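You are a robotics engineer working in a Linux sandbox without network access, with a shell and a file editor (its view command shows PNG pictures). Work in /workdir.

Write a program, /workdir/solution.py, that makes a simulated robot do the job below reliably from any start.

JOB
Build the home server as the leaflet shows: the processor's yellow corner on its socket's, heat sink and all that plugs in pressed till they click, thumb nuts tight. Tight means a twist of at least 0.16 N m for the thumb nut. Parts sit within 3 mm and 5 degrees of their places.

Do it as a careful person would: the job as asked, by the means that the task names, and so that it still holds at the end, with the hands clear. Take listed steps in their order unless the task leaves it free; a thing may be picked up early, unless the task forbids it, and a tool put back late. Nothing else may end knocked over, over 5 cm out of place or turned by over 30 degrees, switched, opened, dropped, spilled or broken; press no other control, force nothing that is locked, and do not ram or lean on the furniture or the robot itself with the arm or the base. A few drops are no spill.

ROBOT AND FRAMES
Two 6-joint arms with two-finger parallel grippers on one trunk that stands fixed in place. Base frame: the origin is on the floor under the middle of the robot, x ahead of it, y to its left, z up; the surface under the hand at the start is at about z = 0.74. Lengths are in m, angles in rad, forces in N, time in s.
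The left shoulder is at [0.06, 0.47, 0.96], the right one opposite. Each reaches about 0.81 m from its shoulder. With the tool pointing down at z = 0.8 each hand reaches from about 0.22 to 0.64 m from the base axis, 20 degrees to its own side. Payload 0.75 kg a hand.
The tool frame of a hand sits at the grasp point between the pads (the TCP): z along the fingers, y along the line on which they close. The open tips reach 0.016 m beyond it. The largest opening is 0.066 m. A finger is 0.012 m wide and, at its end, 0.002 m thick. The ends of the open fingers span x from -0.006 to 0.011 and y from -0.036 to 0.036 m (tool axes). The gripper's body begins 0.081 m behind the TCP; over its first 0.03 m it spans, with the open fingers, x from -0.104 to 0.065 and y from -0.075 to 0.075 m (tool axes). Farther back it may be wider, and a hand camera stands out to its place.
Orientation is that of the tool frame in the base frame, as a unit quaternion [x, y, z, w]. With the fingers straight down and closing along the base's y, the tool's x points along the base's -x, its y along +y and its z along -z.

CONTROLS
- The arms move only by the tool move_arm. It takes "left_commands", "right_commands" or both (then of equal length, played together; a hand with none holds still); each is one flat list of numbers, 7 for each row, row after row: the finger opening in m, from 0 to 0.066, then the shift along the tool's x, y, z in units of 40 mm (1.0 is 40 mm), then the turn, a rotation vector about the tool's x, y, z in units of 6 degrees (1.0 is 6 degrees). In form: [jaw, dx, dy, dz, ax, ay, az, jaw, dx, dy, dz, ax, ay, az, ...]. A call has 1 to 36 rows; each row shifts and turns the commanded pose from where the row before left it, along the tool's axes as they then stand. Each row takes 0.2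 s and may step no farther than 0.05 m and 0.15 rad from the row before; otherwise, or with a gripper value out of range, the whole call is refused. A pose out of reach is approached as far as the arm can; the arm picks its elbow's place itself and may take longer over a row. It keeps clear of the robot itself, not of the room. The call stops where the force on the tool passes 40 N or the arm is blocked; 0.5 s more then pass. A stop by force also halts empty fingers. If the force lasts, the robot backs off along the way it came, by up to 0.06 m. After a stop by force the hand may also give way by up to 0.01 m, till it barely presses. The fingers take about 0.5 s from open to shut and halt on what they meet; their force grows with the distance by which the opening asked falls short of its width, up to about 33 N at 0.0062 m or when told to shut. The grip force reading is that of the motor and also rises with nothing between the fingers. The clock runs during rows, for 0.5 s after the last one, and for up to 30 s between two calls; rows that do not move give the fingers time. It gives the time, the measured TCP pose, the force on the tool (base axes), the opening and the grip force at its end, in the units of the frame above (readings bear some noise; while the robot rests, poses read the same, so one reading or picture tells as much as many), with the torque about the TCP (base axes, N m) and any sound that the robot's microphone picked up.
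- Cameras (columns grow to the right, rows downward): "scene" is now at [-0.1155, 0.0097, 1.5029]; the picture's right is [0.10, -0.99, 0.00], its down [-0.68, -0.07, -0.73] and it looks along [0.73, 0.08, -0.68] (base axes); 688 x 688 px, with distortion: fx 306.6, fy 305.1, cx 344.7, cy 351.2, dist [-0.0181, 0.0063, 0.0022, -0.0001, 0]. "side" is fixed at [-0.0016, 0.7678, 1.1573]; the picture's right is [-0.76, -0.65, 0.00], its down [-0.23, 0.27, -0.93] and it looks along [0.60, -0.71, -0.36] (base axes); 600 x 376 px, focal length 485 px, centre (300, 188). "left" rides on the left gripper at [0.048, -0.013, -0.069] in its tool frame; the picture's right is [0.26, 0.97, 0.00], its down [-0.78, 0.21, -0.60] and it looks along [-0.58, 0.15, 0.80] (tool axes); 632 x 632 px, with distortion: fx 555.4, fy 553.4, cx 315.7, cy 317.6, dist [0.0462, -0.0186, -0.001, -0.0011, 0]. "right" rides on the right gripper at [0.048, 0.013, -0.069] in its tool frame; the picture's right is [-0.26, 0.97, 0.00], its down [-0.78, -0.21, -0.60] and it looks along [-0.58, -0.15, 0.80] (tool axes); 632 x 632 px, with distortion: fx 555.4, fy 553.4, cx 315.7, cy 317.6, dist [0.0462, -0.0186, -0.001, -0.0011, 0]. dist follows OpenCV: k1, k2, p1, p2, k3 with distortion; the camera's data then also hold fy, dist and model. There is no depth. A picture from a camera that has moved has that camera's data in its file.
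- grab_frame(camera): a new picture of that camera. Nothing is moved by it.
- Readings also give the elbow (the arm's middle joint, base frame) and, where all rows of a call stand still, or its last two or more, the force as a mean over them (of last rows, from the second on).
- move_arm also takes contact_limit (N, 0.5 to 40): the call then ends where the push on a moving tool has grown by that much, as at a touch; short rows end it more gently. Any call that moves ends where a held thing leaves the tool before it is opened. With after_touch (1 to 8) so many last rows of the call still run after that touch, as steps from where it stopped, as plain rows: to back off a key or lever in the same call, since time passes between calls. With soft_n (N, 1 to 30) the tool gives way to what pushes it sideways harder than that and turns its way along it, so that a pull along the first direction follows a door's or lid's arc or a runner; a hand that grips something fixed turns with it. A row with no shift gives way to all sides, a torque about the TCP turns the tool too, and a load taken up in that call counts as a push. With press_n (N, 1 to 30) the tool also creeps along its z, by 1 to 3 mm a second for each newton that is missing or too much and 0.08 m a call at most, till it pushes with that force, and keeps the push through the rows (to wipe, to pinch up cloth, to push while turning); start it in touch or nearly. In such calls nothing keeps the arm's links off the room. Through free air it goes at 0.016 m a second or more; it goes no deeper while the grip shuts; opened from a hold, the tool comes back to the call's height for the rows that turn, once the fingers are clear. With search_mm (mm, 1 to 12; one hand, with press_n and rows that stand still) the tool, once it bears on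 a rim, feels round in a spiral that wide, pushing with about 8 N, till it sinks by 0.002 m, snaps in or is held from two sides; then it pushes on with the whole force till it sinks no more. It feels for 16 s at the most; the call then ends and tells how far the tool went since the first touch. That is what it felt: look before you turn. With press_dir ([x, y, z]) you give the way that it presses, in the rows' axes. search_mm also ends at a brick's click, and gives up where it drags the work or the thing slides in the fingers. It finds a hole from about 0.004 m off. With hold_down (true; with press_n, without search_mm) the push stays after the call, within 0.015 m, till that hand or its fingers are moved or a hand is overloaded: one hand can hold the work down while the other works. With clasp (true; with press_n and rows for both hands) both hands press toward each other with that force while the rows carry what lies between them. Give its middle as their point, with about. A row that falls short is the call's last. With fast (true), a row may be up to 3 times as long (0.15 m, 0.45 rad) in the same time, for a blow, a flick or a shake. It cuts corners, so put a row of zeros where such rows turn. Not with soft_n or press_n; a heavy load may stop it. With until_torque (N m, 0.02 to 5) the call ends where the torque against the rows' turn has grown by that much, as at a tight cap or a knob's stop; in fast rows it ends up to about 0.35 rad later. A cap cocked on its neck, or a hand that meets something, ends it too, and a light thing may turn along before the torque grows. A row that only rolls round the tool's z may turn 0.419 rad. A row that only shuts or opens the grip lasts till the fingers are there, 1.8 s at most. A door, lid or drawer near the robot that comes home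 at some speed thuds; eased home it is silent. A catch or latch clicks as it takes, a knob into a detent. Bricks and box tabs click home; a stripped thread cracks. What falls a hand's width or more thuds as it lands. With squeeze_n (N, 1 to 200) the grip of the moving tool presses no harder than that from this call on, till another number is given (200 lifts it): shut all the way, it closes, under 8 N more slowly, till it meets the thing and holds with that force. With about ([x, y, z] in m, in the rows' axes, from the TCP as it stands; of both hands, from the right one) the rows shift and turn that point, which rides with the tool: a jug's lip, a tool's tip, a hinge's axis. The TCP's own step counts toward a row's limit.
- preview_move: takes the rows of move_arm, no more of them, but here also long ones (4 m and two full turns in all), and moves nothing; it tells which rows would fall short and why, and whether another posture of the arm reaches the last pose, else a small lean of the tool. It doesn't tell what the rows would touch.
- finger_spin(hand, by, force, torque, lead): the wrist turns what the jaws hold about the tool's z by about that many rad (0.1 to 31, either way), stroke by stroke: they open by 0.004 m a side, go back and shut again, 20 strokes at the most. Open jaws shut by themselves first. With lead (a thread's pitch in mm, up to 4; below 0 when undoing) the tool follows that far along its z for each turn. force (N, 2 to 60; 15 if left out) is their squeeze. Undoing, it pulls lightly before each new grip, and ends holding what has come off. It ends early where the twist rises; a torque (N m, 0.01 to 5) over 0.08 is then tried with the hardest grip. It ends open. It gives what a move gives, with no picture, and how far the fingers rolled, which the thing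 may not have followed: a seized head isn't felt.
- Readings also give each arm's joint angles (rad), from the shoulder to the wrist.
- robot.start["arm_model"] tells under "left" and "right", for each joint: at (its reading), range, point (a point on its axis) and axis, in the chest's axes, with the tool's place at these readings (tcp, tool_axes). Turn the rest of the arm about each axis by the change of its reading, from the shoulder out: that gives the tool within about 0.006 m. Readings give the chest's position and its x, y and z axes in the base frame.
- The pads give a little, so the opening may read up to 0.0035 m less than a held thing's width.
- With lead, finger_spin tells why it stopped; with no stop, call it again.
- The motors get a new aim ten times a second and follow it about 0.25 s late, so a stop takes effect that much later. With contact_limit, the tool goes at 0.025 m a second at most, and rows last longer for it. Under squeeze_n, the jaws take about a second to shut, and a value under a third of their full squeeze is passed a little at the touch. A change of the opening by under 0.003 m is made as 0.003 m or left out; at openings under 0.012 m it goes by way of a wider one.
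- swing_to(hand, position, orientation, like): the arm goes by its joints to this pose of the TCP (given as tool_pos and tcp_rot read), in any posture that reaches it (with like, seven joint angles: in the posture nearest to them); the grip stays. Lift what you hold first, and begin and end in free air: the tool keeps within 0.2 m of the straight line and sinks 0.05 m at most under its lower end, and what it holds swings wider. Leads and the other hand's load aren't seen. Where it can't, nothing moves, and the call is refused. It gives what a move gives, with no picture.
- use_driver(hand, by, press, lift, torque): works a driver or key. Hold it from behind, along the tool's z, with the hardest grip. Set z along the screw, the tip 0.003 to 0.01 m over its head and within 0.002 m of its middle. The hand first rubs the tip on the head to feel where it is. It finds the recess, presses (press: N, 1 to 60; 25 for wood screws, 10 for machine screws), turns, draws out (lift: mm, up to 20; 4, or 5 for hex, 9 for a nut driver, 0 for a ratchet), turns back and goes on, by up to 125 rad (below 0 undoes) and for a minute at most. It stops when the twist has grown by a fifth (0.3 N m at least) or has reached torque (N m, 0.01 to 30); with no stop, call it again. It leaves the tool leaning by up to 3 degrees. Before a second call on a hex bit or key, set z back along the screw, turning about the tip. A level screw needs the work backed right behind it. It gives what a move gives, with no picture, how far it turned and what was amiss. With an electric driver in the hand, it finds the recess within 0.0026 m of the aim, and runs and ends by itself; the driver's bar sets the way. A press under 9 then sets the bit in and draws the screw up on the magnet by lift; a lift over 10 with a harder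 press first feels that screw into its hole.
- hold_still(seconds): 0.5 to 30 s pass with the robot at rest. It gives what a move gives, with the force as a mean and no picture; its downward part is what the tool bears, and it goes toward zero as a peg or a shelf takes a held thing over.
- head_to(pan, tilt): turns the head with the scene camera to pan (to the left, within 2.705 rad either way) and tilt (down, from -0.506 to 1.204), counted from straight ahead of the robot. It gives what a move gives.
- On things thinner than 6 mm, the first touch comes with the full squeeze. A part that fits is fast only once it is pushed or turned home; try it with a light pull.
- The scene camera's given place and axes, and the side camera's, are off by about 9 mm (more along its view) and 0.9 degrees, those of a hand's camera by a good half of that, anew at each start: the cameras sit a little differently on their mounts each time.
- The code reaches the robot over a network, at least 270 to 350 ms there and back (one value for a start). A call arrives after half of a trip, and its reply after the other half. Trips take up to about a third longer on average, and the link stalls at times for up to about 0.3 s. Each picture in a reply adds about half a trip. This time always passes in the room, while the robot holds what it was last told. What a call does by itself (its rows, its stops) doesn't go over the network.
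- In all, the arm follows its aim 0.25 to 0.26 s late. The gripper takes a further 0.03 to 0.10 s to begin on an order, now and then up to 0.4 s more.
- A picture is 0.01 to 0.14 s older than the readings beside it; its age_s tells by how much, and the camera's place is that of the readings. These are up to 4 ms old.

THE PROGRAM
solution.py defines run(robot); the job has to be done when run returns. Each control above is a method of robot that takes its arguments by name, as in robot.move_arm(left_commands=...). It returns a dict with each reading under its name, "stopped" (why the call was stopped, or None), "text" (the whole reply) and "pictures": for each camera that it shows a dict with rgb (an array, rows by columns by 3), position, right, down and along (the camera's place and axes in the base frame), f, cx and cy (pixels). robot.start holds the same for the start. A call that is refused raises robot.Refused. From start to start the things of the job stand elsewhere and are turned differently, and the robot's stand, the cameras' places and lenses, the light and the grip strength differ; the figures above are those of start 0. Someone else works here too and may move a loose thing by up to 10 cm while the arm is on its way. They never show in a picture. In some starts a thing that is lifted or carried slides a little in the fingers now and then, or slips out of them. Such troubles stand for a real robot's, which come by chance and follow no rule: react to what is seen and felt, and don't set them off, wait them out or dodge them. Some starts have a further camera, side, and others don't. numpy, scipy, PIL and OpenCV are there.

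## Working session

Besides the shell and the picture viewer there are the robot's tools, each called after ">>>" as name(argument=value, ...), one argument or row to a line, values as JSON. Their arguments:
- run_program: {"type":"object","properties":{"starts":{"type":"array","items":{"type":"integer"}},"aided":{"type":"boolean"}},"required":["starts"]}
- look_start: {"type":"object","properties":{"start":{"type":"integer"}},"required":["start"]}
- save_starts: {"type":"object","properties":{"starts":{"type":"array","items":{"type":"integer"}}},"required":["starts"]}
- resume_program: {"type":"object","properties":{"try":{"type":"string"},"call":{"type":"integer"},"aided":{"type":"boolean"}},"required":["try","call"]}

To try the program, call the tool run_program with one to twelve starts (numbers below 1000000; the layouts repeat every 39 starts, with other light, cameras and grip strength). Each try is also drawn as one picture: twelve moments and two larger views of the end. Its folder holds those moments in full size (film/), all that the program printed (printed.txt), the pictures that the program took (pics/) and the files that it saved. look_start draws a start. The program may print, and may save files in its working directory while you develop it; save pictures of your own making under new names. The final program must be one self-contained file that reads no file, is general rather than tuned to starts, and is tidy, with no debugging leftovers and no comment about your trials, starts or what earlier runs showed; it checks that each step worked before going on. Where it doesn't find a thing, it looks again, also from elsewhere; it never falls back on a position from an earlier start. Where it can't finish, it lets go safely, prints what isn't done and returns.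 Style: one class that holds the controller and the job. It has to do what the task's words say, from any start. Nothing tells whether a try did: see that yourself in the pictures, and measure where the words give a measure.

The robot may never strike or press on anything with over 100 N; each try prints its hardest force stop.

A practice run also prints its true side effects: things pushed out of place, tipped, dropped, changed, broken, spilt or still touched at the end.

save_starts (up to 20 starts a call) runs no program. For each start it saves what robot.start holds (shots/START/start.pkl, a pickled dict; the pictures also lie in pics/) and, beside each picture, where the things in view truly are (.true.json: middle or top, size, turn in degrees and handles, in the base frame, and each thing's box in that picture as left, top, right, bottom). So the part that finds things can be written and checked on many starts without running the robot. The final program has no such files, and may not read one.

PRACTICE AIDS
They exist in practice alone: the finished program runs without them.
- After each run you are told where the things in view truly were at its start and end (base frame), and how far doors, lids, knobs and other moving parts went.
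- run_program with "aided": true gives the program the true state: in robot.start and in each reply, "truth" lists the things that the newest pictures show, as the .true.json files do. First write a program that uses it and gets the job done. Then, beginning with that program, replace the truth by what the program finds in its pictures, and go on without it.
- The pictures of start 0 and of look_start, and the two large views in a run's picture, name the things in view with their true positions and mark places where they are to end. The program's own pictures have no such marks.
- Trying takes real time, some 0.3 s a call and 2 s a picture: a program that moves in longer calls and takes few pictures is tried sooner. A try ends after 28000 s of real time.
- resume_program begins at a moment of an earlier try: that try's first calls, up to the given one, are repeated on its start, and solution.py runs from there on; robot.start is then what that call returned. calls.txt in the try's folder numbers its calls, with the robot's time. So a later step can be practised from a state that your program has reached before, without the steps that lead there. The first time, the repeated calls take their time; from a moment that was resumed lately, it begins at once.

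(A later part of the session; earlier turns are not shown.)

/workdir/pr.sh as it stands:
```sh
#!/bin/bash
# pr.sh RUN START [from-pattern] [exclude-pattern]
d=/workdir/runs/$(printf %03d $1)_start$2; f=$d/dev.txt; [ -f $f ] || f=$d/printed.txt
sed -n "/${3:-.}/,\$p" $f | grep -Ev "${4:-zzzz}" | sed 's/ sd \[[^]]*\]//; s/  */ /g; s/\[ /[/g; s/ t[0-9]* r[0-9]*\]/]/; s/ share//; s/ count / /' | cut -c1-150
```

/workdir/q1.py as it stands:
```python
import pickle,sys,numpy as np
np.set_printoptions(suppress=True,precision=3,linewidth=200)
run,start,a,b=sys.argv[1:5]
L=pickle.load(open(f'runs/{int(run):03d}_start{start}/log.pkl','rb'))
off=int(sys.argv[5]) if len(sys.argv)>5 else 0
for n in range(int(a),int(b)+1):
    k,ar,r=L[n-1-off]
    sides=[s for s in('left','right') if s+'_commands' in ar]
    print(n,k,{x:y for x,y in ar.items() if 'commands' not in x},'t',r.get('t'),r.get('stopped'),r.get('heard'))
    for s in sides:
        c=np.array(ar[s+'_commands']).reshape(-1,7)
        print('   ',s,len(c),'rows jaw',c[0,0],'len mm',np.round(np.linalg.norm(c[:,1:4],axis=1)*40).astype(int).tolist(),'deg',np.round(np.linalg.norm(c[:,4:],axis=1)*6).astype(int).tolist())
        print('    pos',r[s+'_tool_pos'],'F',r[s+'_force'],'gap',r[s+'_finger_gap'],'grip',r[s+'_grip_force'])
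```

>>> run_program(
  starts=[185,182,177,212,226,227,229,230,232,209,205,208],
)

```text
start 185: the program ran to its end; ended at 2120 s after 888 calls; force stops 0; side effects: none; picture: runs/042_start185/film.png
truly, at the start (base frame, m): server chassis middle [0.446, -0.021, 0.81], turned -85.0 degrees; processor middle [0.449, 0.172, 0.758], turned -89.0 degrees; spacer tube middle [0.547, -0.21, 0.803], turned -88.0 degrees; spacer tube middle [0.549, -0.27, 0.803], turned -88.0 degrees; spacer tube middle [0.551, -0.33, 0.803], turned -88.0 degrees; spacer tube middle [0.553, -0.39, 0.803], turned -88.0 degrees; clear cover middle [0.362, -0.327, 0.771], turned -86.0 degrees; heat sink middle [0.346, 0.325, 0.759], turned -89.0 degrees; memory module middle [0.445, 0.352, 0.762], turned -89.0 degrees; memory module middle [0.446, 0.312, 0.762], turned -89.0 degrees; boot stick middle [0.544, 0.174, 0.765], turned -89.0 degrees; network card middle [0.447, 0.272, 0.775], turned -89.0 degrees; controller card middle [0.448, 0.232, 0.777], turned -89.0 degrees; red drive middle [0.542, 0.274, 0.797], turned -89.0 degrees; yellow drive middle [0.54, 0.354, 0.797], turned -89.0 degrees; blue drive middle [0.543, 0.234, 0.797], turned -89.0 degrees
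truly, at the end (base frame, m): server chassis middle [0.362, 0.016, 0.81], turned -90.0 degrees; processor middle [0.322, 0.068, 0.763], turned -90.0 degrees; spacer tube middle [0.445, 0.118, 0.807], turned -37.0 degrees; spacer tube middle [0.443, -0.087, 0.807], turned -108.0 degrees; spacer tube middle [0.28, 0.119, 0.807], turned 1.0 degrees; spacer tube middle [0.278, -0.085, 0.807], turned 13.0 degrees; clear cover middle [0.361, 0.017, 0.879], turned 89.0 degrees; heat sink middle [0.322, 0.068, 0.781], turned -90.0 degrees; memory module middle [0.321, 0.008, 0.774], turned -90.0 degrees; memory module middle [0.321, -0.019, 0.774], turned -90.0 degrees; boot stick middle [0.403, 0.092, 0.777], turned -90.0 degrees; network card middle [0.321, -0.048, 0.787], turned -91.0 degrees; controller card middle [0.402, -0.056, 0.789], turned -90.0 degrees; red drive middle [0.403, 0.061, 0.809], turned -90.0 degrees; yellow drive middle [0.403, 0.033, 0.81], turned -90.0 degrees; blue drive middle [0.403, 0.005, 0.81], turned -91.0 degrees
[35 t112 r271] HUNT 12 clear cover True [-40.0 -23.5  -0.2  -0.1  -0.3   2.4]
   !call 372 move_arm stopped in row 6 (left hand): the held thing left the tool; the commanded pose is now the measured one
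Trouble: the left hand was stopped on its way
[372 t818 r1016] REGROUP yellow drive
Trouble: the clear cover is not where it was
[572 t1264 r1412] REGROUP clear cover
The server is built.
[888 t2120 r2157] end {'move_arm': 1225, 'grab_frame': 201} cpu 256

start 182: the program ran to its end; ended at 2257 s after 958 calls; force stops 0; side effects: none; picture: runs/042_start182/film.png
truly, at the start (base frame, m): server chassis middle [0.461, -0.026, 0.81], turned 7.0 degrees; processor middle [0.5, 0.17, 0.758], turned -90.0 degrees; spacer tube middle [0.604, -0.212, 0.803], turned -89.0 degrees; spacer tube middle [0.606, -0.272, 0.803], turned -89.0 degrees; spacer tube middle [0.607, -0.332, 0.803], turned -89.0 degrees; spacer tube middle [0.608, -0.392, 0.803], turned -89.0 degrees; clear cover middle [0.458, -0.305, 0.771], turned -89.0 degrees; heat sink middle [0.4, 0.325, 0.759], turned -90.0 degrees; memory module middle [0.5, 0.35, 0.762], turned -90.0 degrees; memory module middle [0.5, 0.31, 0.762], turned -90.0 degrees; boot stick middle [0.595, 0.17, 0.765], turned -90.0 degrees; network card middle [0.5, 0.27, 0.775], turned -90.0 degrees; controller card middle [0.5, 0.23, 0.777], turned -90.0 degrees; red drive middle [0.595, 0.27, 0.797], turned -90.0 degrees; yellow drive middle [0.595, 0.35, 0.797], turned -90.0 degrees; blue drive middle [0.595, 0.23, 0.797], turned -90.0 degrees
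truly, at the end (base frame, m): server chassis middle [0.397, -0.017, 0.81], turned -88.0 degrees; processor middle [0.355, 0.034, 0.763], turned -88.0 degrees; spacer tube middle [0.475, 0.088, 0.807], turned 35.0 degrees; spacer tube middle [0.483, -0.116, 0.807], turned -104.0 degrees; spacer tube middle [0.311, 0.082, 0.807], turned -47.0 degrees; spacer tube middle [0.319, -0.122, 0.807], turned 1.0 degrees; clear cover middle [0.398, -0.016, 0.879], turned -88.0 degrees; heat sink middle [0.355, 0.034, 0.781], turned -88.0 degrees; memory module middle [0.358, -0.026, 0.774], turned -88.0 degrees; memory module middle [0.358, -0.053, 0.774], turned -88.0 degrees; boot stick middle [0.435, 0.061, 0.777], turned -88.0 degrees; network card middle [0.359, -0.082, 0.787], turned -88.0 degrees; controller card middle [0.44, -0.087, 0.789], turned -88.0 degrees; red drive middle [0.436, 0.03, 0.81], turned -88.0 degrees; yellow drive middle [0.437, 0.002, 0.81], turned -88.0 degrees; blue drive middle [0.438, -0.026, 0.81], turned -88.0 degrees
The server is built.
[958 t2257 r2199] end {'move_arm': 1306, 'grab_frame': 200} cpu 253

start 177: the program ran to its end; ended at 2140 s after 1178 calls; force stops 0; side effects: none; picture: runs/042_start177/film.png
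truly, at the start (base frame, m): server chassis middle [0.542, 0.078, 0.81], turned -93.0 degrees; processor middle [0.55, 0.28, 0.758], turned -84.0 degrees; spacer tube middle [0.651, -0.114, 0.803], turned -92.0 degrees; spacer tube middle [0.649, -0.174, 0.803], turned -92.0 degrees; spacer tube middle [0.646, -0.234, 0.803], turned -92.0 degrees; spacer tube middle [0.644, -0.294, 0.803], turned -92.0 degrees; clear cover middle [0.5, -0.198, 0.771], turned -92.0 degrees; heat sink middle [0.434, 0.423, 0.759], turned -84.0 degrees; memory module middle [0.531, 0.459, 0.762], turned -84.0 degrees; memory module middle [0.535, 0.419, 0.762], turned -84.0 degrees; boot stick middle [0.644, 0.29, 0.765], turned -84.0 degrees; network card middle [0.539, 0.38, 0.775], turned -84.0 degrees; controller card middle [0.544, 0.34, 0.777], turned -84.0 degrees; red drive middle [0.634, 0.39, 0.797], turned -84.0 degrees; yellow drive middle [0.625, 0.469, 0.797], turned -84.0 degrees; blue drive middle [0.638, 0.35, 0.797], turned -84.0 degrees
truly, at the end (base frame, m): server chassis middle [0.444, -0.051, 0.81], turned -89.0 degrees; processor middle [0.403, 0.0, 0.763], turned -89.0 degrees; spacer tube middle [0.524, 0.053, 0.807], turned -12.0 degrees; spacer tube middle [0.582, -0.362, 0.751], turned 0.0 degrees; spacer tube middle [0.36, 0.049, 0.807], turned -30.0 degrees; spacer tube middle [0.552, -0.417, 0.803], turned -101.0 degrees; clear cover middle [0.41, -0.316, 0.771], turned -94.0 degrees; heat sink middle [0.403, 0.0, 0.781], turned -88.0 degrees; memory module middle [0.405, -0.06, 0.774], turned -89.0 degrees; memory module middle [0.405, -0.087, 0.774], turned -89.0 degrees; boot stick middle [0.483, 0.026, 0.777], turned -89.0 degrees; network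 card middle [0.406, -0.116, 0.787], turned -89.0 degrees; controller card middle [0.487, -0.122, 0.789], turned -89.0 degrees; red drive middle [0.484, -0.005, 0.81], turned -89.0 degrees; yellow drive middle [0.485, -0.033, 0.81], turned -89.0 degrees; blue drive middle [0.485, -0.061, 0.81], turned -89.0 degrees
Trouble: the far right spacer tube does not go in
[637 t1283 r1413] REGROUP far right spacer tube
Trouble: the far right spacer tube does not go in
[711 t1399 r1501] REGROUP far right spacer tube
Trouble: the far right spacer tube does not go in
[778 t1504 r1582] REGROUP far right spacer tube
Trouble: the far right spacer tube does not go in
[840 t1603 r1668] REGROUP far right spacer tube
Trouble: the far right spacer tube does not go in
[896 t1693 r1737] REGROUP far right spacer tube
Trouble: the far right spacer tube does not go in
[969 t1807 r1824] REGROUP far right spacer tube
Trouble: the far right spacer tube does not go in
[1032 t1906 r1898] REGROUP far right spacer tube
Trouble: the far right spacer tube does not go in
[1095 t2004 r1968] REGROUP far right spacer tube
Trouble: the far right spacer tube does not go in
Stopped: the far right spacer tube could not be fitted. Not done: far right spacer tube, near right spacer tube, clear cover, far right thumb nut, near right thumb nut, near left thumb nut, far left thumb nut.
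[1178 t2140 r2072] end {'move_arm': 1152, 'grab_frame': 251} cpu 231

start 212: the program ran to its end; ended at 2408 s after 1029 calls; force stops 0; side effects: none; picture: runs/042_start212/film.png
truly, at the start (base frame, m): server chassis middle [0.465, -0.07, 0.81], turned -90.0 degrees; processor middle [0.45, 0.12, 0.758], turned -90.0 degrees; spacer tube middle [0.526, -0.248, 0.803], turned -92.0 degrees; spacer tube middle [0.525, -0.308, 0.803], turned -92.0 degrees; spacer tube middle [0.523, -0.368, 0.803], turned -92.0 degrees; spacer tube middle [0.521, -0.428, 0.803], turned -92.0 degrees; clear cover middle [0.376, -0.333, 0.771], turned -92.0 degrees; heat sink middle [0.35, 0.275, 0.759], turned -90.0 degrees; memory module middle [0.45, 0.3, 0.762], turned -90.0 degrees; memory module middle [0.45, 0.26, 0.762], turned -90.0 degrees; boot stick middle [0.545, 0.12, 0.765], turned -90.0 degrees; network card middle [0.45, 0.22, 0.775], turned -90.0 degrees; controller card middle [0.45, 0.18, 0.777], turned -90.0 degrees; red drive middle [0.545, 0.22, 0.797], turned -90.0 degrees; yellow drive middle [0.545, 0.3, 0.797], turned -90.0 degrees; blue drive middle [0.545, 0.18, 0.797], turned -90.0 degrees
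truly, at the end (base frame, m): server chassis middle [0.362, 0.017, 0.81], turned -91.0 degrees; processor middle [0.323, 0.069, 0.763], turned -91.0 degrees; spacer tube middle [0.445, 0.117, 0.807], turned -2.0 degrees; spacer tube middle [0.442, -0.086, 0.807], turned -31.0 degrees; spacer tube middle [0.281, 0.12, 0.807], turned 109.0 degrees; spacer tube middle [0.278, -0.084, 0.807], turned -47.0 degrees; clear cover middle [0.362, 0.017, 0.879], turned -91.0 degrees; heat sink middle [0.322, 0.069, 0.781], turned -91.0 degrees; memory module middle [0.322, 0.009, 0.774], turned -91.0 degrees; memory module middle [0.321, -0.018, 0.774], turned -91.0 degrees; boot stick middle [0.404, 0.092, 0.777], turned -90.0 degrees; network card middle [0.32, -0.047, 0.787], turned -91.0 degrees; controller card middle [0.401, -0.056, 0.789], turned -91.0 degrees; red drive middle [0.403, 0.061, 0.81], turned -91.0 degrees; yellow drive middle [0.403, 0.033, 0.81], turned -91.0 degrees; blue drive middle [0.402, 0.005, 0.81], turned -91.0 degrees
Trouble: the left hand has no clear way
[648 t1406 r1492] REGROUP near right spacer tube
Trouble: the left hand has no clear way
[650 t1410 r1496] REGROUP near right spacer tube
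Trouble: the left hand has no clear way
[652 t1413 r1499] REGROUP near right spacer tube
Trouble: the left hand has no clear way
[654 t1416 r1503] REGROUP near right spacer tube
Trouble: the left hand has no clear way
[656 t1420 r1508] REGROUP near right spacer tube
   !call 918 move_arm stopped in row 9 (left hand): the held thing left the tool; the commanded pose is now the measured one
   !heard 918 thud
Trouble: the left hand was stopped on its way
[918 t2076 r2067] REGROUP near left thumb nut
Trouble: the near left thumb nut is not to be found
[932 t2113 r2098] REGROUP near left thumb nut
Trouble: the near left thumb nut is not to be found
[945 t2154 r2128] REGROUP near left thumb nut
Trouble: the near left thumb nut is not to be found
[959 t2196 r2160] REGROUP near left thumb nut
Trouble: the near left thumb nut is not to be found
[972 t2238 r2195] REGROUP near left thumb nut
Trouble: the near left thumb nut is not to be found
[985 t2280 r2225] REGROUP near left thumb nut
Trouble: the near left thumb nut is not to be found
[998 t2318 r2252] REGROUP near left thumb nut
Trouble: the near left thumb nut is not to be found
[1011 t2358 r2279] REGROUP near left thumb nut
Trouble: the near left thumb nut is not to be found
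Stopped: the near left thumb nut could not be fitted. Not done: near left thumb nut, far left thumb nut.
[1029 t2408 r2307] end {'move_arm': 1193, 'grab_frame': 252} cpu 395

start 226: the program ran to its end; ended at 2269 s after 945 calls; force stops 0; side effects: none; picture: runs/042_start226/film.png
truly, at the start (base frame, m): server chassis middle [0.518, 0.034, 0.81], turned -85.0 degrees; processor middle [0.478, 0.227, 0.758], turned -93.0 degrees; spacer tube middle [0.594, -0.159, 0.803], turned -90.0 degrees; spacer tube middle [0.594, -0.219, 0.803], turned -90.0 degrees; spacer tube middle [0.595, -0.279, 0.803], turned -90.0 degrees; spacer tube middle [0.595, -0.339, 0.803], turned -90.0 degrees; clear cover middle [0.446, -0.25, 0.771], turned -90.0 degrees; heat sink middle [0.385, 0.386, 0.759], turned -93.0 degrees; memory module middle [0.486, 0.407, 0.762], turned -93.0 degrees; memory module middle [0.485, 0.367, 0.762], turned -93.0 degrees; boot stick middle [0.573, 0.223, 0.765], turned -93.0 degrees; network card middle [0.483, 0.327, 0.775], turned -93.0 degrees; controller card middle [0.481, 0.287, 0.777], turned -93.0 degrees; red drive middle [0.578, 0.323, 0.797], turned -93.0 degrees; yellow drive middle [0.581, 0.402, 0.797], turned -93.0 degrees; blue drive middle [0.576, 0.283, 0.797], turned -93.0 degrees
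truly, at the end (base frame, m): server chassis middle [0.396, 0.026, 0.81], turned -97.0 degrees; processor middle [0.362, 0.083, 0.763], turned -97.0 degrees; spacer tube middle [0.49, 0.118, 0.807], turned -4.0 degrees; spacer tube middle [0.466, -0.085, 0.807], turned -73.0 degrees; spacer tube middle [0.326, 0.138, 0.807], turned 11.0 degrees; spacer tube middle [0.303, -0.066, 0.807], turned -25.0 degrees; clear cover middle [0.396, 0.026, 0.879], turned 83.0 degrees; heat sink middle [0.363, 0.083, 0.781], turned -97.0 degrees; memory module middle [0.355, 0.023, 0.774], turned -97.0 degrees; memory module middle [0.353, -0.004, 0.774], turned -97.0 degrees; boot stick middle [0.446, 0.097, 0.777], turned -97.0 degrees; network card middle [0.349, -0.033, 0.787], turned -97.0 degrees; controller card middle [0.428, -0.05, 0.789], turned -96.0 degrees; red drive middle [0.442, 0.066, 0.81], turned -97.0 degrees; yellow drive middle [0.439, 0.039, 0.81], turned -97.0 degrees; blue drive middle [0.436, 0.011, 0.81], turned -97.0 degrees
The server is built.
[945 t2268 r2196] end {'move_arm': 1313, 'grab_frame': 209} cpu 242

start 227: the program ran to its end; ended at 2274 s after 977 calls; force stops 0; side effects: none; picture: runs/042_start227/film.png
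truly, at the start (base frame, m): server chassis middle [0.454, -0.019, 0.81], turned -83.0 degrees; processor middle [0.428, 0.181, 0.758], turned -95.0 degrees; spacer tube middle [0.553, -0.205, 0.803], turned -90.0 degrees; spacer tube middle [0.553, -0.265, 0.803], turned -90.0 degrees; spacer tube middle [0.553, -0.325, 0.803], turned -90.0 degrees; spacer tube middle [0.553, -0.385, 0.803], turned -90.0 degrees; clear cover middle [0.405, -0.295, 0.771], turned -90.0 degrees; heat sink middle [0.343, 0.344, 0.759], turned -95.0 degrees; memory module middle [0.445, 0.36, 0.762], turned -95.0 degrees; memory module middle [0.441, 0.32, 0.762], turned -95.0 degrees; boot stick middle [0.523, 0.172, 0.765], turned -95.0 degrees; network card middle [0.437, 0.28, 0.775], turned -95.0 degrees; controller card middle [0.434, 0.24, 0.777], turned -95.0 degrees; red drive middle [0.532, 0.272, 0.797], turned -95.0 degrees; yellow drive middle [0.539, 0.351, 0.797], turned -95.0 degrees; blue drive middle [0.528, 0.232, 0.797], turned -95.0 degrees
truly, at the end (base frame, m): server chassis middle [0.363, 0.018, 0.81], turned -91.0 degrees; processor middle [0.324, 0.071, 0.763], turned -91.0 degrees; spacer tube middle [0.447, 0.117, 0.807], turned -35.0 degrees; spacer tube middle [0.442, -0.086, 0.807], turned -30.0 degrees; spacer tube middle [0.284, 0.121, 0.807], turned 73.0 degrees; spacer tube middle [0.278, -0.082, 0.807], turned -20.0 degrees; clear cover middle [0.364, 0.019, 0.879], turned -91.0 degrees; heat sink middle [0.324, 0.071, 0.781], turned -92.0 degrees; memory module middle [0.322, 0.011, 0.774], turned -91.0 degrees; memory module middle [0.322, -0.016, 0.774], turned -91.0 degrees; boot stick middle [0.406, 0.093, 0.777], turned -91.0 degrees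; network card middle [0.321, -0.045, 0.787], turned -91.0 degrees; controller card middle [0.402, -0.055, 0.789], turned -91.0 degrees; red drive middle [0.405, 0.062, 0.81], turned -91.0 degrees; yellow drive middle [0.404, 0.034, 0.81], turned -91.0 degrees; blue drive middle [0.404, 0.006, 0.81], turned -91.0 degrees
The server is built.
[977 t2274 r2220] end {'move_arm': 1282, 'grab_frame': 198} cpu 261

start 229: the program ran to its end; ended at 2264 s after 984 calls; force stops 0; side effects: none; picture: runs/042_start229/film.png
truly, at the start (base frame, m): server chassis middle [0.377, -0.025, 0.81], turned -86.0 degrees; processor middle [0.4, 0.17, 0.758], turned -90.0 degrees; spacer tube middle [0.503, -0.205, 0.803], turned -90.0 degrees; spacer tube middle [0.503, -0.265, 0.803], turned -90.0 degrees; spacer tube middle [0.503, -0.325, 0.803], turned -90.0 degrees; spacer tube middle [0.503, -0.385, 0.803], turned -90.0 degrees; clear cover middle [0.33, -0.309, 0.771], turned -166.0 degrees; heat sink middle [0.3, 0.325, 0.759], turned -90.0 degrees; memory module middle [0.4, 0.35, 0.762], turned -90.0 degrees; memory module middle [0.4, 0.31, 0.762], turned -90.0 degrees; boot stick middle [0.495, 0.17, 0.765], turned -90.0 degrees; network card middle [0.4, 0.27, 0.775], turned -90.0 degrees; controller card middle [0.4, 0.23, 0.777], turned -90.0 degrees; red drive middle [0.495, 0.27, 0.797], turned -90.0 degrees; yellow drive middle [0.495, 0.35, 0.797], turned -90.0 degrees; blue drive middle [0.495, 0.23, 0.797], turned -90.0 degrees
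truly, at the end (base frame, m): server chassis middle [0.365, 0.021, 0.81], turned -91.0 degrees; processor middle [0.325, 0.073, 0.763], turned -90.0 degrees; spacer tube middle [0.448, 0.122, 0.807], turned -45.0 degrees; spacer tube middle [0.446, -0.082, 0.807], turned -108.0 degrees; spacer tube middle [0.285, 0.124, 0.807], turned 73.0 degrees; spacer tube middle [0.282, -0.08, 0.807], turned -19.0 degrees; clear cover middle [0.366, 0.021, 0.879], turned 89.0 degrees; heat sink middle [0.326, 0.073, 0.781], turned -91.0 degrees; memory module middle [0.325, 0.013, 0.774], turned -91.0 degrees; memory module middle [0.325, -0.014, 0.774], turned -91.0 degrees; boot stick middle [0.407, 0.096, 0.777], turned -91.0 degrees; network card middle [0.324, -0.043, 0.787], turned -91.0 degrees; controller card middle [0.405, -0.052, 0.789], turned -90.0 degrees; red drive middle [0.407, 0.065, 0.81], turned -90.0 degrees; yellow drive middle [0.406, 0.037, 0.81], turned -91.0 degrees; blue drive middle [0.406, 0.009, 0.81], turned -90.0 degrees
[35 t117 r285] HUNT 12 clear cover True [-25.2 -13.8   0.3  -0.1  -0.3 -76.0]
The server is built.
[984 t2263 r2232] end {'move_arm': 1283, 'grab_frame': 225} cpu 275

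start 230: the program ran to its end; ended at 2210 s after 937 calls; force stops 0; side effects: none; picture: runs/042_start230/film.png
truly, at the start (base frame, m): server chassis middle [0.404, -0.019, 0.81], turned -89.0 degrees; processor middle [0.4, 0.17, 0.758], turned -90.0 degrees; spacer tube middle [0.505, -0.212, 0.803], turned -90.0 degrees; spacer tube middle [0.505, -0.272, 0.803], turned -90.0 degrees; spacer tube middle [0.505, -0.332, 0.803], turned -90.0 degrees; spacer tube middle [0.506, -0.392, 0.803], turned -90.0 degrees; clear cover middle [0.357, -0.302, 0.771], turned -90.0 degrees; heat sink middle [0.3, 0.325, 0.759], turned -90.0 degrees; memory module middle [0.4, 0.35, 0.762], turned -90.0 degrees; memory module middle [0.4, 0.31, 0.762], turned -90.0 degrees; boot stick middle [0.495, 0.17, 0.765], turned -90.0 degrees; network card middle [0.4, 0.27, 0.775], turned -90.0 degrees; controller card middle [0.4, 0.23, 0.777], turned -90.0 degrees; red drive middle [0.495, 0.27, 0.797], turned -90.0 degrees; yellow drive middle [0.495, 0.35, 0.797], turned -90.0 degrees; blue drive middle [0.495, 0.23, 0.797], turned -90.0 degrees
truly, at the end (base frame, m): server chassis middle [0.363, 0.018, 0.81], turned -90.0 degrees; processor middle [0.323, 0.069, 0.763], turned -90.0 degrees; spacer tube middle [0.445, 0.12, 0.807], turned -7.0 degrees; spacer tube middle [0.446, -0.084, 0.807], turned -27.0 degrees; spacer tube middle [0.28, 0.119, 0.807], turned 108.0 degrees; spacer tube middle [0.282, -0.085, 0.807], turned -18.0 degrees; clear cover middle [0.363, 0.018, 0.879], turned -90.0 degrees; heat sink middle [0.323, 0.069, 0.781], turned -90.0 degrees; memory module middle [0.323, 0.009, 0.774], turned -90.0 degrees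; memory module middle [0.323, -0.018, 0.774], turned -90.0 degrees; boot stick middle [0.404, 0.094, 0.777], turned -90.0 degrees; network card middle [0.324, -0.047, 0.787], turned -90.0 degrees; controller card middle [0.404, -0.054, 0.789], turned -90.0 degrees; red drive middle [0.404, 0.063, 0.81], turned -89.0 degrees; yellow drive middle [0.404, 0.035, 0.81], turned -90.0 degrees; blue drive middle [0.404, 0.007, 0.81], turned -90.0 degrees
Trouble: the left hand cannot reach that far
[606 t1342 r1484] REGROUP far right thumb nut
The server is built.
[937 t2210 r2237] end {'move_arm': 1260, 'grab_frame': 201} cpu 289

start 232: the program ran to its end; ended at 2256 s after 953 calls; force stops 0; side effects: none; picture: runs/042_start232/film.png
truly, at the start (base frame, m): server chassis middle [0.452, -0.067, 0.81], turned -94.0 degrees; processor middle [0.442, 0.131, 0.758], turned -87.0 degrees; spacer tube middle [0.553, -0.265, 0.803], turned -88.0 degrees; spacer tube middle [0.555, -0.325, 0.803], turned -88.0 degrees; spacer tube middle [0.557, -0.385, 0.803], turned -88.0 degrees; spacer tube middle [0.559, -0.445, 0.803], turned -88.0 degrees; clear cover middle [0.408, -0.36, 0.771], turned -88.0 degrees; heat sink middle [0.334, 0.281, 0.759], turned -87.0 degrees; memory module middle [0.432, 0.311, 0.762], turned -87.0 degrees; memory module middle [0.435, 0.271, 0.762], turned -87.0 degrees; boot stick middle [0.537, 0.136, 0.765], turned -87.0 degrees; network card middle [0.437, 0.231, 0.775], turned -87.0 degrees; controller card middle [0.439, 0.191, 0.777], turned -87.0 degrees; red drive middle [0.532, 0.236, 0.797], turned -87.0 degrees; yellow drive middle [0.527, 0.316, 0.797], turned -87.0 degrees; blue drive middle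 [0.534, 0.196, 0.797], turned -87.0 degrees
truly, at the end (base frame, m): server chassis middle [0.36, -0.055, 0.81], turned -95.0 degrees; processor middle [0.324, 0.001, 0.763], turned -95.0 degrees; spacer tube middle [0.45, 0.04, 0.807], turned 34.0 degrees; spacer tube middle [0.434, -0.162, 0.807], turned -110.0 degrees; spacer tube middle [0.287, 0.053, 0.807], turned 70.0 degrees; spacer tube middle [0.271, -0.149, 0.807], turned -4.0 degrees; clear cover middle [0.36, -0.055, 0.879], turned -95.0 degrees; heat sink middle [0.325, 0.0, 0.781], turned -95.0 degrees; memory module middle [0.32, -0.059, 0.774], turned -95.0 degrees; memory module middle [0.318, -0.086, 0.774], turned -95.0 degrees; boot stick middle [0.407, 0.018, 0.777], turned -94.0 degrees; network card middle [0.316, -0.115, 0.787], turned -94.0 degrees; controller card middle [0.395, -0.13, 0.789], turned -94.0 degrees; red drive middle [0.405, -0.013, 0.81], turned -94.0 degrees; yellow drive middle [0.403, -0.041, 0.81], turned -95.0 degrees; blue drive middle [0.4, -0.069, 0.81], turned -95.0 degrees
   !call 927 move_arm stopped in row 4 (right hand): the arm was blocked; the commanded pose is now the measured one
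The server is built.
[953 t2256 r2253] end {'move_arm': 1324, 'grab_frame': 204} cpu 267

start 209: the program ran to its end; ended at 2379 s after 967 calls; force stops 0; side effects: none; picture: runs/042_start209/film.png
truly, at the start (base frame, m): server chassis middle [0.432, -0.067, 0.81], turned -85.0 degrees; processor middle [0.426, 0.121, 0.758], turned -91.0 degrees; spacer tube middle [0.555, -0.27, 0.803], turned -94.0 degrees; spacer tube middle [0.551, -0.33, 0.803], turned -94.0 degrees; spacer tube middle [0.547, -0.39, 0.803], turned -94.0 degrees; spacer tube middle [0.543, -0.45, 0.803], turned -94.0 degrees; clear cover middle [0.374, -0.416, 0.771], turned -90.0 degrees; heat sink middle [0.329, 0.278, 0.759], turned -91.0 degrees; memory module middle [0.429, 0.301, 0.762], turned -91.0 degrees; memory module middle [0.429, 0.261, 0.762], turned -91.0 degrees; boot stick middle [0.521, 0.12, 0.765], turned -91.0 degrees; network card middle [0.428, 0.221, 0.775], turned -91.0 degrees; controller card middle [0.427, 0.181, 0.777], turned -91.0 degrees; red drive middle [0.523, 0.22, 0.797], turned -91.0 degrees; yellow drive middle [0.524, 0.3, 0.797], turned -91.0 degrees; blue drive middle [0.522, 0.18, 0.797], turned -91.0 degrees
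truly, at the end (base frame, m): server chassis middle [0.364, -0.055, 0.81], turned -93.0 degrees; processor middle [0.327, 0.0, 0.763], turned -93.0 degrees; spacer tube middle [0.452, 0.042, 0.807], turned 35.0 degrees; spacer tube middle [0.441, -0.162, 0.807], turned -121.0 degrees; spacer tube middle [0.288, 0.051, 0.807], turned -2.0 degrees; spacer tube middle [0.277, -0.153, 0.807], turned -20.0 degrees; clear cover middle [0.364, -0.056, 0.879], turned -93.0 degrees; heat sink middle [0.327, -0.001, 0.781], turned -93.0 degrees; memory module middle [0.324, -0.061, 0.774], turned -93.0 degrees; memory module middle [0.323, -0.088, 0.774], turned -93.0 degrees; boot stick middle [0.41, 0.019, 0.777], turned -93.0 degrees; network card middle [0.321, -0.117, 0.787], turned -93.0 degrees; controller card middle [0.401, -0.129, 0.789], turned -93.0 degrees; red drive middle [0.408, -0.012, 0.81], turned -93.0 degrees; yellow drive middle [0.406, -0.04, 0.81], turned -93.0 degrees; blue drive middle [0.405, -0.068, 0.81], turned -93.0 degrees
[35 t124 r311] HUNT 12 clear cover True [-27.1 -65.3   0.0   0.1  -0.3   4.1]
   !call 914 move_arm stopped in row 5 (right hand): the arm was blocked; the commanded pose is now the measured one
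   !call 940 move_arm stopped in row 2 (right hand): the arm was blocked; the commanded pose is now the measured one
The server is built.
[967 t2379 r2391] end {'move_arm': 1369, 'grab_frame': 218} cpu 298

start 205: the program ran to its end; ended at 2412 s after 1039 calls; force stops 0; side effects: none; picture: runs/042_start205/film.png
truly, at the start (base frame, m): server chassis middle [0.382, 0.027, 0.81], turned 98.0 degrees; processor middle [0.428, 0.233, 0.758], turned -97.0 degrees; spacer tube middle [0.553, -0.155, 0.803], turned -90.0 degrees; spacer tube middle [0.553, -0.215, 0.803], turned -90.0 degrees; spacer tube middle [0.553, -0.275, 0.803], turned -90.0 degrees; spacer tube middle [0.553, -0.335, 0.803], turned -90.0 degrees; clear cover middle [0.418, -0.246, 0.771], turned 91.0 degrees; heat sink middle [0.347, 0.399, 0.759], turned -97.0 degrees; memory module middle [0.45, 0.412, 0.762], turned -97.0 degrees; memory module middle [0.445, 0.372, 0.762], turned -97.0 degrees; boot stick middle [0.522, 0.222, 0.765], turned -97.0 degrees; network card middle [0.44, 0.332, 0.775], turned -97.0 degrees; controller card middle [0.435, 0.292, 0.777], turned -97.0 degrees; red drive middle [0.534, 0.321, 0.797], turned -97.0 degrees; yellow drive middle [0.544, 0.4, 0.797], turned -97.0 degrees; blue drive middle [0.53, 0.281, 0.797], turned -97.0 degrees
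truly, at the end (base frame, m): server chassis middle [0.365, 0.027, 0.81], turned -89.0 degrees; processor middle [0.324, 0.078, 0.763], turned -88.0 degrees; spacer tube middle [0.445, 0.13, 0.807], turned -41.0 degrees; spacer tube middle [0.449, -0.073, 0.807], turned -41.0 degrees; spacer tube middle [0.281, 0.127, 0.807], turned -104.0 degrees; spacer tube middle [0.286, -0.078, 0.807], turned -16.0 degrees; clear cover middle [0.366, 0.026, 0.879], turned 91.0 degrees; heat sink middle [0.324, 0.078, 0.781], turned -89.0 degrees; memory module middle [0.326, 0.018, 0.774], turned -89.0 degrees; memory module middle [0.326, -0.009, 0.774], turned -89.0 degrees; boot stick middle [0.405, 0.104, 0.777], turned -88.0 degrees; network card middle [0.327, -0.038, 0.787], turned -88.0 degrees; controller card middle [0.408, -0.044, 0.789], turned -89.0 degrees; red drive middle [0.405, 0.073, 0.81], turned -88.0 degrees; yellow drive middle [0.406, 0.045, 0.81], turned -89.0 degrees; blue drive middle [0.407, 0.017, 0.81], turned -89.0 degrees
The server is built.
[1039 t2412 r2309] end {'move_arm': 1333, 'grab_frame': 200} cpu 298

start 208: the program ran to its end; ended at 2614 s after 1179 calls; force stops 0; side effects: none; picture: runs/042_start208/film.png
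truly, at the start (base frame, m): server chassis middle [0.514, -0.132, 0.81], turned 172.0 degrees; processor middle [0.483, 0.082, 0.758], turned -92.0 degrees; spacer tube middle [0.609, -0.31, 0.803], turned -90.0 degrees; spacer tube middle [0.609, -0.37, 0.803], turned -90.0 degrees; spacer tube middle [0.609, -0.43, 0.803], turned -90.0 degrees; spacer tube middle [0.609, -0.49, 0.803], turned -90.0 degrees; clear cover middle [0.461, -0.4, 0.771], turned -90.0 degrees; heat sink middle [0.389, 0.241, 0.759], turned -92.0 degrees; memory module middle [0.49, 0.262, 0.762], turned -92.0 degrees; memory module middle [0.488, 0.222, 0.762], turned -92.0 degrees; boot stick middle [0.578, 0.079, 0.765], turned -92.0 degrees; network card middle [0.487, 0.182, 0.775], turned -92.0 degrees; controller card middle [0.485, 0.142, 0.777], turned -92.0 degrees; red drive middle [0.582, 0.179, 0.797], turned -92.0 degrees; yellow drive middle [0.585, 0.258, 0.797], turned -92.0 degrees; blue drive middle [0.58, 0.139, 0.797], turned -92.0 degrees
truly, at the end (base frame, m): server chassis middle [0.388, -0.121, 0.81], turned -87.0 degrees; processor middle [0.345, -0.071, 0.763], turned -87.0 degrees; spacer tube middle [0.464, -0.015, 0.807], turned -2.0 degrees; spacer tube middle [0.476, -0.218, 0.807], turned -103.0 degrees; spacer tube middle [0.3, -0.025, 0.807], turned 20.0 degrees; spacer tube middle [0.312, -0.228, 0.807], turned 3.0 degrees; clear cover middle [0.388, -0.122, 0.879], turned -87.0 degrees; heat sink middle [0.345, -0.072, 0.781], turned -86.0 degrees; memory module middle [0.348, -0.132, 0.774], turned -87.0 degrees; memory module middle [0.35, -0.159, 0.774], turned -87.0 degrees; boot stick middle [0.424, -0.043, 0.777], turned -87.0 degrees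; network card middle [0.351, -0.188, 0.787], turned -87.0 degrees; controller card middle [0.433, -0.191, 0.789], turned -86.0 degrees; red drive middle [0.426, -0.074, 0.81], turned -86.0 degrees; yellow drive middle [0.428, -0.102, 0.81], turned -87.0 degrees; blue drive middle [0.43, -0.13, 0.809], turned -87.0 degrees
Trouble: the processor does not sit in its place
[171 t400 r519] REGROUP processor
The server is built.
[1179 t2613 r2504] end {'move_arm': 1551, 'grab_frame': 214} cpu 293
```

```bash
cd /workdir && ./pr.sh 42 177 "MARK install far right spacer" "haul|pic [0-9]* .* chassis" | head -90
```

```text
[573] MARK install far right spacer tube
[574] GRIP right far right spacer tube merit 1.45 [-1.0 1.7 110.4] tilt 18
[576] pic 120 right cover tray 0.65 49 move [0.1 0.3 0.2 0.0 -0.0 -0.0]
[576] pic 120 right far right spacer tube 0.72 63 move [0.1 -0.2 0.4 0.1 -0.0 -0.0]
[579] settle 3 [5.3 7.6 -29.2 0.2 0.2 0.4] -> [-0.9 -0.9 1.0 -0.3 0.5 0.1]
[580] settle 0 [-0.0 1.1 -1.1 -0.0 -0.0 0.2] -> [-0.0 1.1 -1.1 -0.0 -0.0 0.2]
[587] pic 122 left far right spacer tube 0.96 104 move [-1.2 0.9 0.3 0.0 0.0 0.0]
[589] settle 2 [-0.9 -4.4 -23.3 -0.3 0.0 -0.4] -> [1.5 0.5 0.1 -0.0 0.5 0.0]
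[591] pic 123 left far right spacer tube 0.98 109 move [1.0 0.1 -0.2 0.0 -0.1 -0.0]
[596] settle 5 [1.5 1.1 -3.1 0.0 0.6 0.0] -> [1.1 0.2 -0.2 -0.3 0.8 0.2]
[597] bear [0. 0. 0.] F [12.2 9.9 5.2] [-0.7 0.5 133.0 0.8 0.8 0.0] gap 13.6
[598] bear [-0. -0. -4.] F [7.3 6. 3.7] [0.1 -0.2 132.6 0.6 0.7 -0.0] gap 13.6
[601] pic 124 left far right spacer tube 0.98 110 move [-0.3 0.1 0.2 0.3 0.3 -0.0]
[602] settle 1 [2.8 1.6 -13.0 0.3 0.4 0.1] -> [-0.3 -2.0 -0.3 0.5 -0.1 -0.2]
[604] pic 125 left far right spacer tube 0.95 107 move [-0.4 0.4 -0.3 0.0 0.0 0.0]
[606] settle 2 [-0.9 -2.1 -3.1 0.3 -0.1 -0.2] -> [-0.5 -1.5 -0.6 0.7 -0.5 -0.1]
[607] bear [0. 0. 0.] F [-7.6 -5.1 2.6] [-1.0 0.2 132.7 -0.1 -0.8 0.1] gap 13.6
[608] bear [-0. -0. -4.] F [-0.6 0. 6.7] [-1.1 0.4 132.6 -0.1 -0.8 0.2] gap 13.6
[611] pic 126 left far right spacer tube 0.96 105 move [-0.5 0.3 0.1 -0.1 0.1 -0.0]
[614] settle 3 [-2.1 -1.5 -17.0 1.0 -1.0 -0.4] -> [1.3 0.7 -0.6 -0.3 -0.0 -0.0]
[616] pic 127 left far right spacer tube 0.96 108 move [-0.1 -0.4 0.2 -0.2 0.0 -0.0]
[620] settle 4 [1.1 0.7 -4.1 -0.4 -0.1 -0.0] -> [0.2 0.6 1.8 -0.5 0.2 0.1]
[621] bear [0. 0. 0.] F [11.9 9.7 4.6] [-1.8 0.9 133.1 0.1 1.0 -0.0] gap 13.6
[622] bear [-0. -0. -4.] F [5.6 4.8 3.1] [-0.4 -0.1 132.9 -0.1 0.8 -0.0] gap 13.6
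[625] pic 128 left far right spacer tube 0.96 104 move [-0.8 0.9 0.2 0.5 0.4 -0.0]
[627] settle 2 [0.1 0.1 -13.8 -0.7 0.5 0.0] -> [-1.4 -1.0 0.2 0.3 -0.6 -0.3]
[628] pic 129 left far right spacer tube 0.95 106 move [-0.2 -0.3 0.2 -0.1 0.1 -0.0]
[633] settle 5 [-1.3 -1.0 -3.1 0.2 -0.6 -0.3] -> [0.6 0.6 -0.2 -0.5 0.0 -0.0]
[634] bear [0. 0. 0.] F [13.9 10.9 4.6] [-2.5 0.5 133.4 -0.0 1.2 -0.2] gap 13.6
[635] bear [-0. -0. -4.] F [10.9 8.7 3.9] [-1.3 0.1 133.2 -0.1 1.0 -0.3] gap 13.6
Trouble: the far right spacer tube does not go in
[637] REGROUP far right spacer tube
[637] MARK regroup
[644] MARK install far right spacer tube
[650] pic 133 left far right spacer tube 0.98 109 move [-0.6 -0.1 -0.4 -0.0 0.3 0.0]
[654] settle 4 [1.0 -1.5 -10.6 0.7 -0.8 -0.3] -> [0.5 -0.1 0.6 0.2 0.3 0.1]
[656] pic 134 left far right spacer tube 0.96 111 move [0.9 -0.1 -0.4 0.0 -0.2 -0.0]
[659] settle 3 [0.8 0.2 -2.1 0.4 0.3 0.1] -> [1.1 -0.7 1.4 0.1 0.5 0.1]
[660] bear [0. 0. 0.] F [14.3 10.2 3.5] [-1.1 1.1 132.8 1.0 0.2 -0.0] gap 13.6
[661] bear [-0. -0. -4.] F [10.7 7.4 3.3] [-0.4 0.0 132.8 0.8 0.1 -0.0] gap 13.6
[664] pic 135 left far right spacer tube 0.99 108 move [-0.8 1.0 0.5 0.7 0.6 -0.0]
[669] settle 5 [1.4 -0.8 -21.3 -0.9 1.7 0.2] -> [0.1 -0.9 -2.1 0.7 -0.2 -0.2]
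[671] pic 136 left far right spacer tube 0.97 113 move [0.0 1.4 -0.6 0.4 -0.1 0.0]
[675] settle 4 [-0.6 -0.9 -5.0 0.8 0.2 -0.1] -> [-0.2 -1.3 -1.4 0.9 -0.4 0.1]
[676] bear [0. 0. 0.] F [-7.3 -4.5 0.7] [-2.1 0.7 132.3 -0.4 -0.4 -0.1] gap 13.6
[677] bear [-0. -0. -4.] F [-1.3 -0.8 5.8] [-2.0 0.5 132.3 -0.4 -0.5 -0.1] gap 13.6
[680] pic 137 left far right spacer tube 0.97 106 move [-0.7 0.3 0.1 0.1 0.3 0.0]
[685] settle 5 [-0.6 -2.9 -18.0 0.4 -0.6 0.2] -> [0.5 -1.0 -1.5 -0.1 0.3 0.2]
[687] pic 138 left far right spacer tube 0.98 108 move [-0.2 -0.1 0.4 -0.1 0.1 -0.0]
[692] settle 5 [0.6 -0.9 -5.0 -0.2 0.3 0.2] -> [1.5 0.8 -0.7 0.4 0.2 -0.2]
[693] bear [0. 0. 0.] F [11.7 8.6 4.7] [0.4 1.9 133.0 0.8 -0.0 0.2] gap 13.6
[694] bear [-0. -0. -4.] F [5.4 3.5 3.3] [1.2 0.3 132.9 0.6 0.0 0.2] gap 13.6
[697] pic 139 left far right spacer tube 0.97 104 move [-0.7 0.4 0.0 0.3 0.4 0.0]
[701] settle 4 [0.1 -0.6 -16.6 -0.6 1.2 -1.1] -> [-0.5 -0.0 1.2 0.5 -0.7 0.3]
[702] pic 140 left far right spacer tube 0.93 102 move [-0.1 -0.0 0.2 0.0 0.1 -0.0]
[707] settle 5 [-0.5 0.0 -2.0 0.4 -0.7 0.3] -> [0.3 -0.4 -0.4 -0.3 -0.1 0.1]
[708] bear [0. 0. 0.] F [12. 9.1 3.4] [-1.1 0.5 133.1 0.3 0.5 -0.0] gap 13.6
[709] bear [-0. -0. -4.] F [9.2 6.7 3.2] [-0.7 -0.2 133.2 0.2 0.5 -0.0] gap 13.3
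Trouble: the far right spacer tube does not go in
[711] REGROUP far right spacer tube
[711] MARK regroup
[718] MARK install far right spacer tube
[724] pic 144 left far right spacer tube 0.96 107 move [-0.3 0.2 0.4 0.3 0.3 -0.0]
[727] settle 3 [0.2 0.3 -9.9 0.6 -0.9 0.2] -> [0.0 0.5 -1.9 0.3 0.1 -0.3]
[729] pic 145 left far right spacer tube 0.98 110 move [1.1 -0.1 -0.5 0.0 -0.3 -0.0]
[734] settle 5 [0.3 0.8 -4.5 0.6 0.1 -0.3] -> [0.1 -0.7 1.0 0.2 0.3 -0.2]
[735] bear [0. 0. 0.] F [14.4 10.2 4.5] [-1.3 1.3 132.9 0.6 0.0 -0.2] gap 13.3
[736] bear [-0. -0. -4.] F [11.6 7.5 4.2] [-0.8 0.5 132.9 0.6 0.1 -0.3] gap 13.3
[739] pic 146 left far right spacer tube 0.98 112 move [-0.2 -0.2 0.3 0.1 0.2 -0.0]
[744] settle 5 [1.3 -2.3 -18.4 -0.7 -0.0 1.2] -> [0.3 -0.2 -0.9 0.2 0.3 -0.0]
[746] pic 147 left far right spacer tube 0.97 112 move [-0.1 1.1 -0.8 0.2 -0.0 0.0]
[748] settle 2 [-0.2 -0.4 -3.6 0.2 0.5 -0.0] -> [0.9 -0.1 0.8 0.1 0.3 -0.1]
[749] bear [0. 0. 0.] F [14.2 10.1 4.1] [-0.9 1.1 132.3 0.7 0.1 0.1] gap 13.3
[750] bear [-0. -0. -4.] F [13.8 9.8 5.5] [-1.0 0.8 132.3 0.6 0.2 0.1] gap 13.3
[753] pic 148 left far right spacer tube 0.96 109 move [-0.2 0.0 0.3 0.0 0.1 0.0]
[758] settle 5 [1.5 -2.1 -17.2 -0.7 0.1 0.4] -> [1.7 0.9 -0.1 0.4 0.2 -0.0]
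[760] pic 149 left far right spacer tube 0.96 106 move [-0.3 0.2 0.2 0.1 0.1 0.0]
[762] settle 2 [1.5 0.8 -3.7 0.2 0.3 -0.0] -> [0.7 0.2 1.1 -0.1 0.5 -0.1]
[763] bear [0. 0. 0.] F [12.9 9.4 6. ] [-0.2 0.4 132.8 0.7 0.3 0.0] gap 13.3
[764] bear [-0. -0. -4.] F [6. 4.1 4.1] [0.2 -0.2 132.8 0.7 0.2 0.0] gap 13.3
[767] pic 150 left far right spacer tube 0.97 104 move [-0.8 0.2 0.1 -0.0 0.3 0.0]
[768] settle 1 [0.1 -1.4 -15.7 -0.6 0.3 -0.0] -> [-1.3 -1.4 -0.4 0.4 -1.0 0.0]
[769] pic 151 left far right spacer tube 0.97 107 move [0.1 -0.0 0.5 0.0 0.0 -0.0]
[774] settle 5 [-1.3 -1.3 -3.8 0.4 -1.0 0.0] -> [0.3 0.3 -0.2 -0.1 0.0 0.0]
[775] bear [0. 0. 0.] F [13.8 9.9 5.1] [-0.9 1.3 133.4 0.6 0.5 0.0] gap 13.3
[776] bear [-0. -0. -4.] F [14.2 9.7 5.7] [-0.6 0.8 133.3 0.6 0.5 0.0] gap 13.3
Trouble: the far right spacer tube does not go in
[778] REGROUP far right spacer tube
[778] MARK regroup
[785] MARK install far right spacer tube
```

```bash
cd /workdir && ./pr.sh 42 212 "MARK install near left thumb" "haul" | head -60; python3 q1.py 42 212 915 919
```

```text
[908] MARK install near left thumb nut
[908] GRIP left near left thumb nut merit 0.94 [0.0 0.0 19.0] tilt 0
[909] GRIP left near left thumb nut merit 0.94 [0.0 0.0 19.0] tilt 0
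[911] pic 174 left parts tray 0.54 111 move [0.5 -0.5 0.2 0.1 -0.0 -0.3]
[911] pic 174 left near left thumb nut 0.54 51 move [0.1 0.2 -0.1 -0.0 0.0 0.0]
[911] pic 174 left near left thumb nut 0.54 51 move [0.1 0.2 -0.1 -0.0 -0.0 0.0]
[913] settle 2 [0.3 -0.7 -30.6 0.2 -0.1 -0.7] -> [0.3 -0.4 2.1 0.4 -0.1 -0.3]
[915] settle 1 [0.7 1.7 -4.0 -0.1 0.0 0.5] -> [0.3 0.2 0.1 -0.5 0.1 0.2]
 !call 918 move_arm stopped in row 9 (left hand): the held thing left the tool; the commanded pose is now the measured one
 !heard 918 thud
Trouble: the left hand was stopped on its way
[918] REGROUP near left thumb nut
[918] MARK regroup
[924] pic 175 scene chassis 0.43 312 move [-0.4 0.8 0.2 0.0 0.1 -0.2]
[926] pic 176 left chassis 0.40 211 move [0.8 -0.0 0.1 -0.0 -0.1 -0.2]
[926] pic 176 left chassis 0.41 212 move [0.8 -0.0 0.1 -0.0 -0.1 -0.2]
[926] pic 176 left chassis 0.41 213 move [0.0 0.0 -0.1 -0.0 -0.0 -0.0]
[926] pic 176 left chassis 0.07 41 move [-3.1 -1.0 -0.2 -0.0 -0.0 -3.0]
[926] pic 176 left chassis 0.15 75 move [-0.1 0.1 -0.9 0.0 -0.0 0.1]
[926] pic 176 left chassis 0.08 43 move [-1.7 -1.0 1.0 0.0 -0.0 1.5]
[926] HUNT 176 chassis False 
[928] pic 177 left parts tray 0.64 221 move [0.4 -0.4 -0.2 -0.0 -0.0 -0.1]
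[928] pic 177 left near left thumb nut 0.05 4 move [3.0 -5.5 -1.2 0.1 0.1 0.0]
[928] pic 177 left near left thumb nut 0.09 10 move [21.4 -3.7 0.7 -0.2 0.0 0.0]
[928] pic 177 left near left thumb nut 0.34 35 move [2.1 -2.7 -2.2 -0.2 0.2 0.0]
[928] HUNT 177 near left thumb nut False 
[930] pic 178 left parts tray 0.70 307 move [-0.0 0.1 -0.3 0.0 -0.0 -0.2]
[930] pic 178 left near left thumb nut 0.02 2 move [2.3 -0.1 -0.7 0.1 0.0 0.0]
[930] pic 178 left near left thumb nut 0.13 13 move [-0.5 -22.7 -1.1 0.2 -0.1 -0.0]
[930] pic 178 left near left thumb nut 0.27 26 move [0.4 0.9 1.2 0.3 0.3 0.0]
[930] pic 178 left near left thumb nut 0.16 11 move [-1.1 -0.9 -0.8 -0.1 0.0 -0.0]
[930] pic 178 left near left thumb nut 0.12 10 move [-3.0 -2.7 1.0 0.0 0.1 -0.0]
[930] HUNT 178 near left thumb nut False 
[932] pic 179 left parts tray 0.77 124 move [0.3 0.0 0.1 -0.0 -0.0 0.0]
[932] pic 179 left near left thumb nut 0.02 2 move [-0.8 -0.3 -0.9 0.1 -0.0 -0.0]
[932] pic 179 left near left thumb nut 0.30 32 move [19.1 -24.8 -0.1 0.1 0.5 -0.0]
[932] pic 179 left near left thumb nut 0.29 31 move [-2.9 -4.6 -1.9 0.0 -0.2 -0.0]
[932] pic 179 left near left thumb nut 0.19 17 move [1.0 -0.3 0.1 -0.0 -0.2 0.0]
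[932] HUNT 179 near left thumb nut False 
Trouble: the near left thumb nut is not to be found
[932] REGROUP near left thumb nut
[932] MARK regroup
[937] pic 180 scene chassis 0.44 315 move [-0.1 -0.2 0.1 -0.0 0.0 0.0]
[939] pic 181 left chassis 0.41 217 move [0.1 0.4 0.2 0.0 -0.0 0.0]
[939] pic 181 left chassis 0.40 215 move [0.1 0.4 0.2 -0.0 -0.0 0.0]
[939] pic 181 left chassis 0.40 215 move [-0.0 -0.0 0.0 -0.0 0.0 -0.0]
[939] pic 181 left chassis 0.08 54 move [-0.4 -11.9 2.3 0.0 -0.0 -2.4]
[939] pic 181 left chassis 0.09 45 move [-4.4 -2.6 -1.0 -0.0 0.0 -1.7]
[939] pic 181 left chassis 0.09 52 move [-6.8 -4.7 1.0 -0.0 -0.0 1.8]
[939] HUNT 181 chassis False 
[941] pic 182 left parts tray 0.63 215 move [-0.4 0.1 -0.2 -0.0 0.0 0.1]
[941] pic 182 left near left thumb nut 0.04 4 move [2.6 -6.2 -1.7 0.5 0.2 0.0]
[941] pic 182 left near left thumb nut 0.11 12 move [20.9 -3.5 0.4 -0.1 0.1 -0.0]
[941] pic 182 left near left thumb nut 0.35 35 move [-0.1 -7.1 -2.5 0.0 -0.2 -0.0]
[941] pic 182 left near left thumb nut 0.34 35 move [2.4 -0.7 -0.3 -0.3 0.1 0.0]
[941] HUNT 182 near left thumb nut False 
[943] pic 183 left parts tray 0.71 309 move [0.1 -0.2 -0.2 -0.0 0.0 -0.1]
[943] pic 183 left near left thumb nut 0.02 2 move [1.3 -1.2 -1.1 0.1 -0.0 0.0]
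[943] pic 183 left near left thumb nut 0.14 13 move [-3.8 -22.8 -1.1 0.2 -0.1 -0.0]
[943] pic 183 left near left thumb nut 0.25 24 move [0.2 0.7 1.1 0.2 0.4 0.0]
915 move_arm {} t 2068.9 None None
    left 3 rows jaw 0.036000000000000004 len mm [5, 0, 0] deg [1, 0, 0]
    pos [0.3305, 0.2505, 0.7635] F [0.5, 0.5, 4.3] gap 0.036 grip 0.0
916 move_arm {} t 2070.2 None None
    left 1 rows jaw 0.0 len mm [0] deg [0]
    pos [0.3304, 0.2508, 0.7631] F [-0.4, 1.4, 4.2] gap 0.0238 grip 27.3
917 move_arm {} t 2072.4 None None
    left 7 rows jaw 0.0 len mm [6, 6, 6, 6, 8, 8, 0] deg [1, 1, 1, 1, 0, 0, 0]
    pos [0.3318, 0.2498, 0.7912] F [-1.1, 1.1, -6.7] gap 0.0238 grip 28.1
918 move_arm {} t 2076.1 stopped in row 9 (left hand): the held thing left the tool; the commanded pose is now the measured one thud
    left 19 rows jaw 0.0 len mm [0, 15, 15, 15, 15, 15, 15, 15, 15, 0, 22, 22, 23, 23, 23, 24, 8, 0, 0] deg [0, 0, 0, 0, 0, 0, 0, 0, 0, 0, 5, 5, 5, 5, 5, 5, 2, 0, 0]
    pos [0.3331, 0.2518, 0.91] F [0.5, 0.2, 1.2] gap 0.0 grip 21.5
919 move_arm {} t 2077.4 None None
    left 2 rows jaw 0.0 len mm [9, 0] deg [2, 0]
    pos [0.3335, 0.2522, 0.9116] F [-1.1, -0.2, -5.7] gap 0.0 grip 20.9
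```

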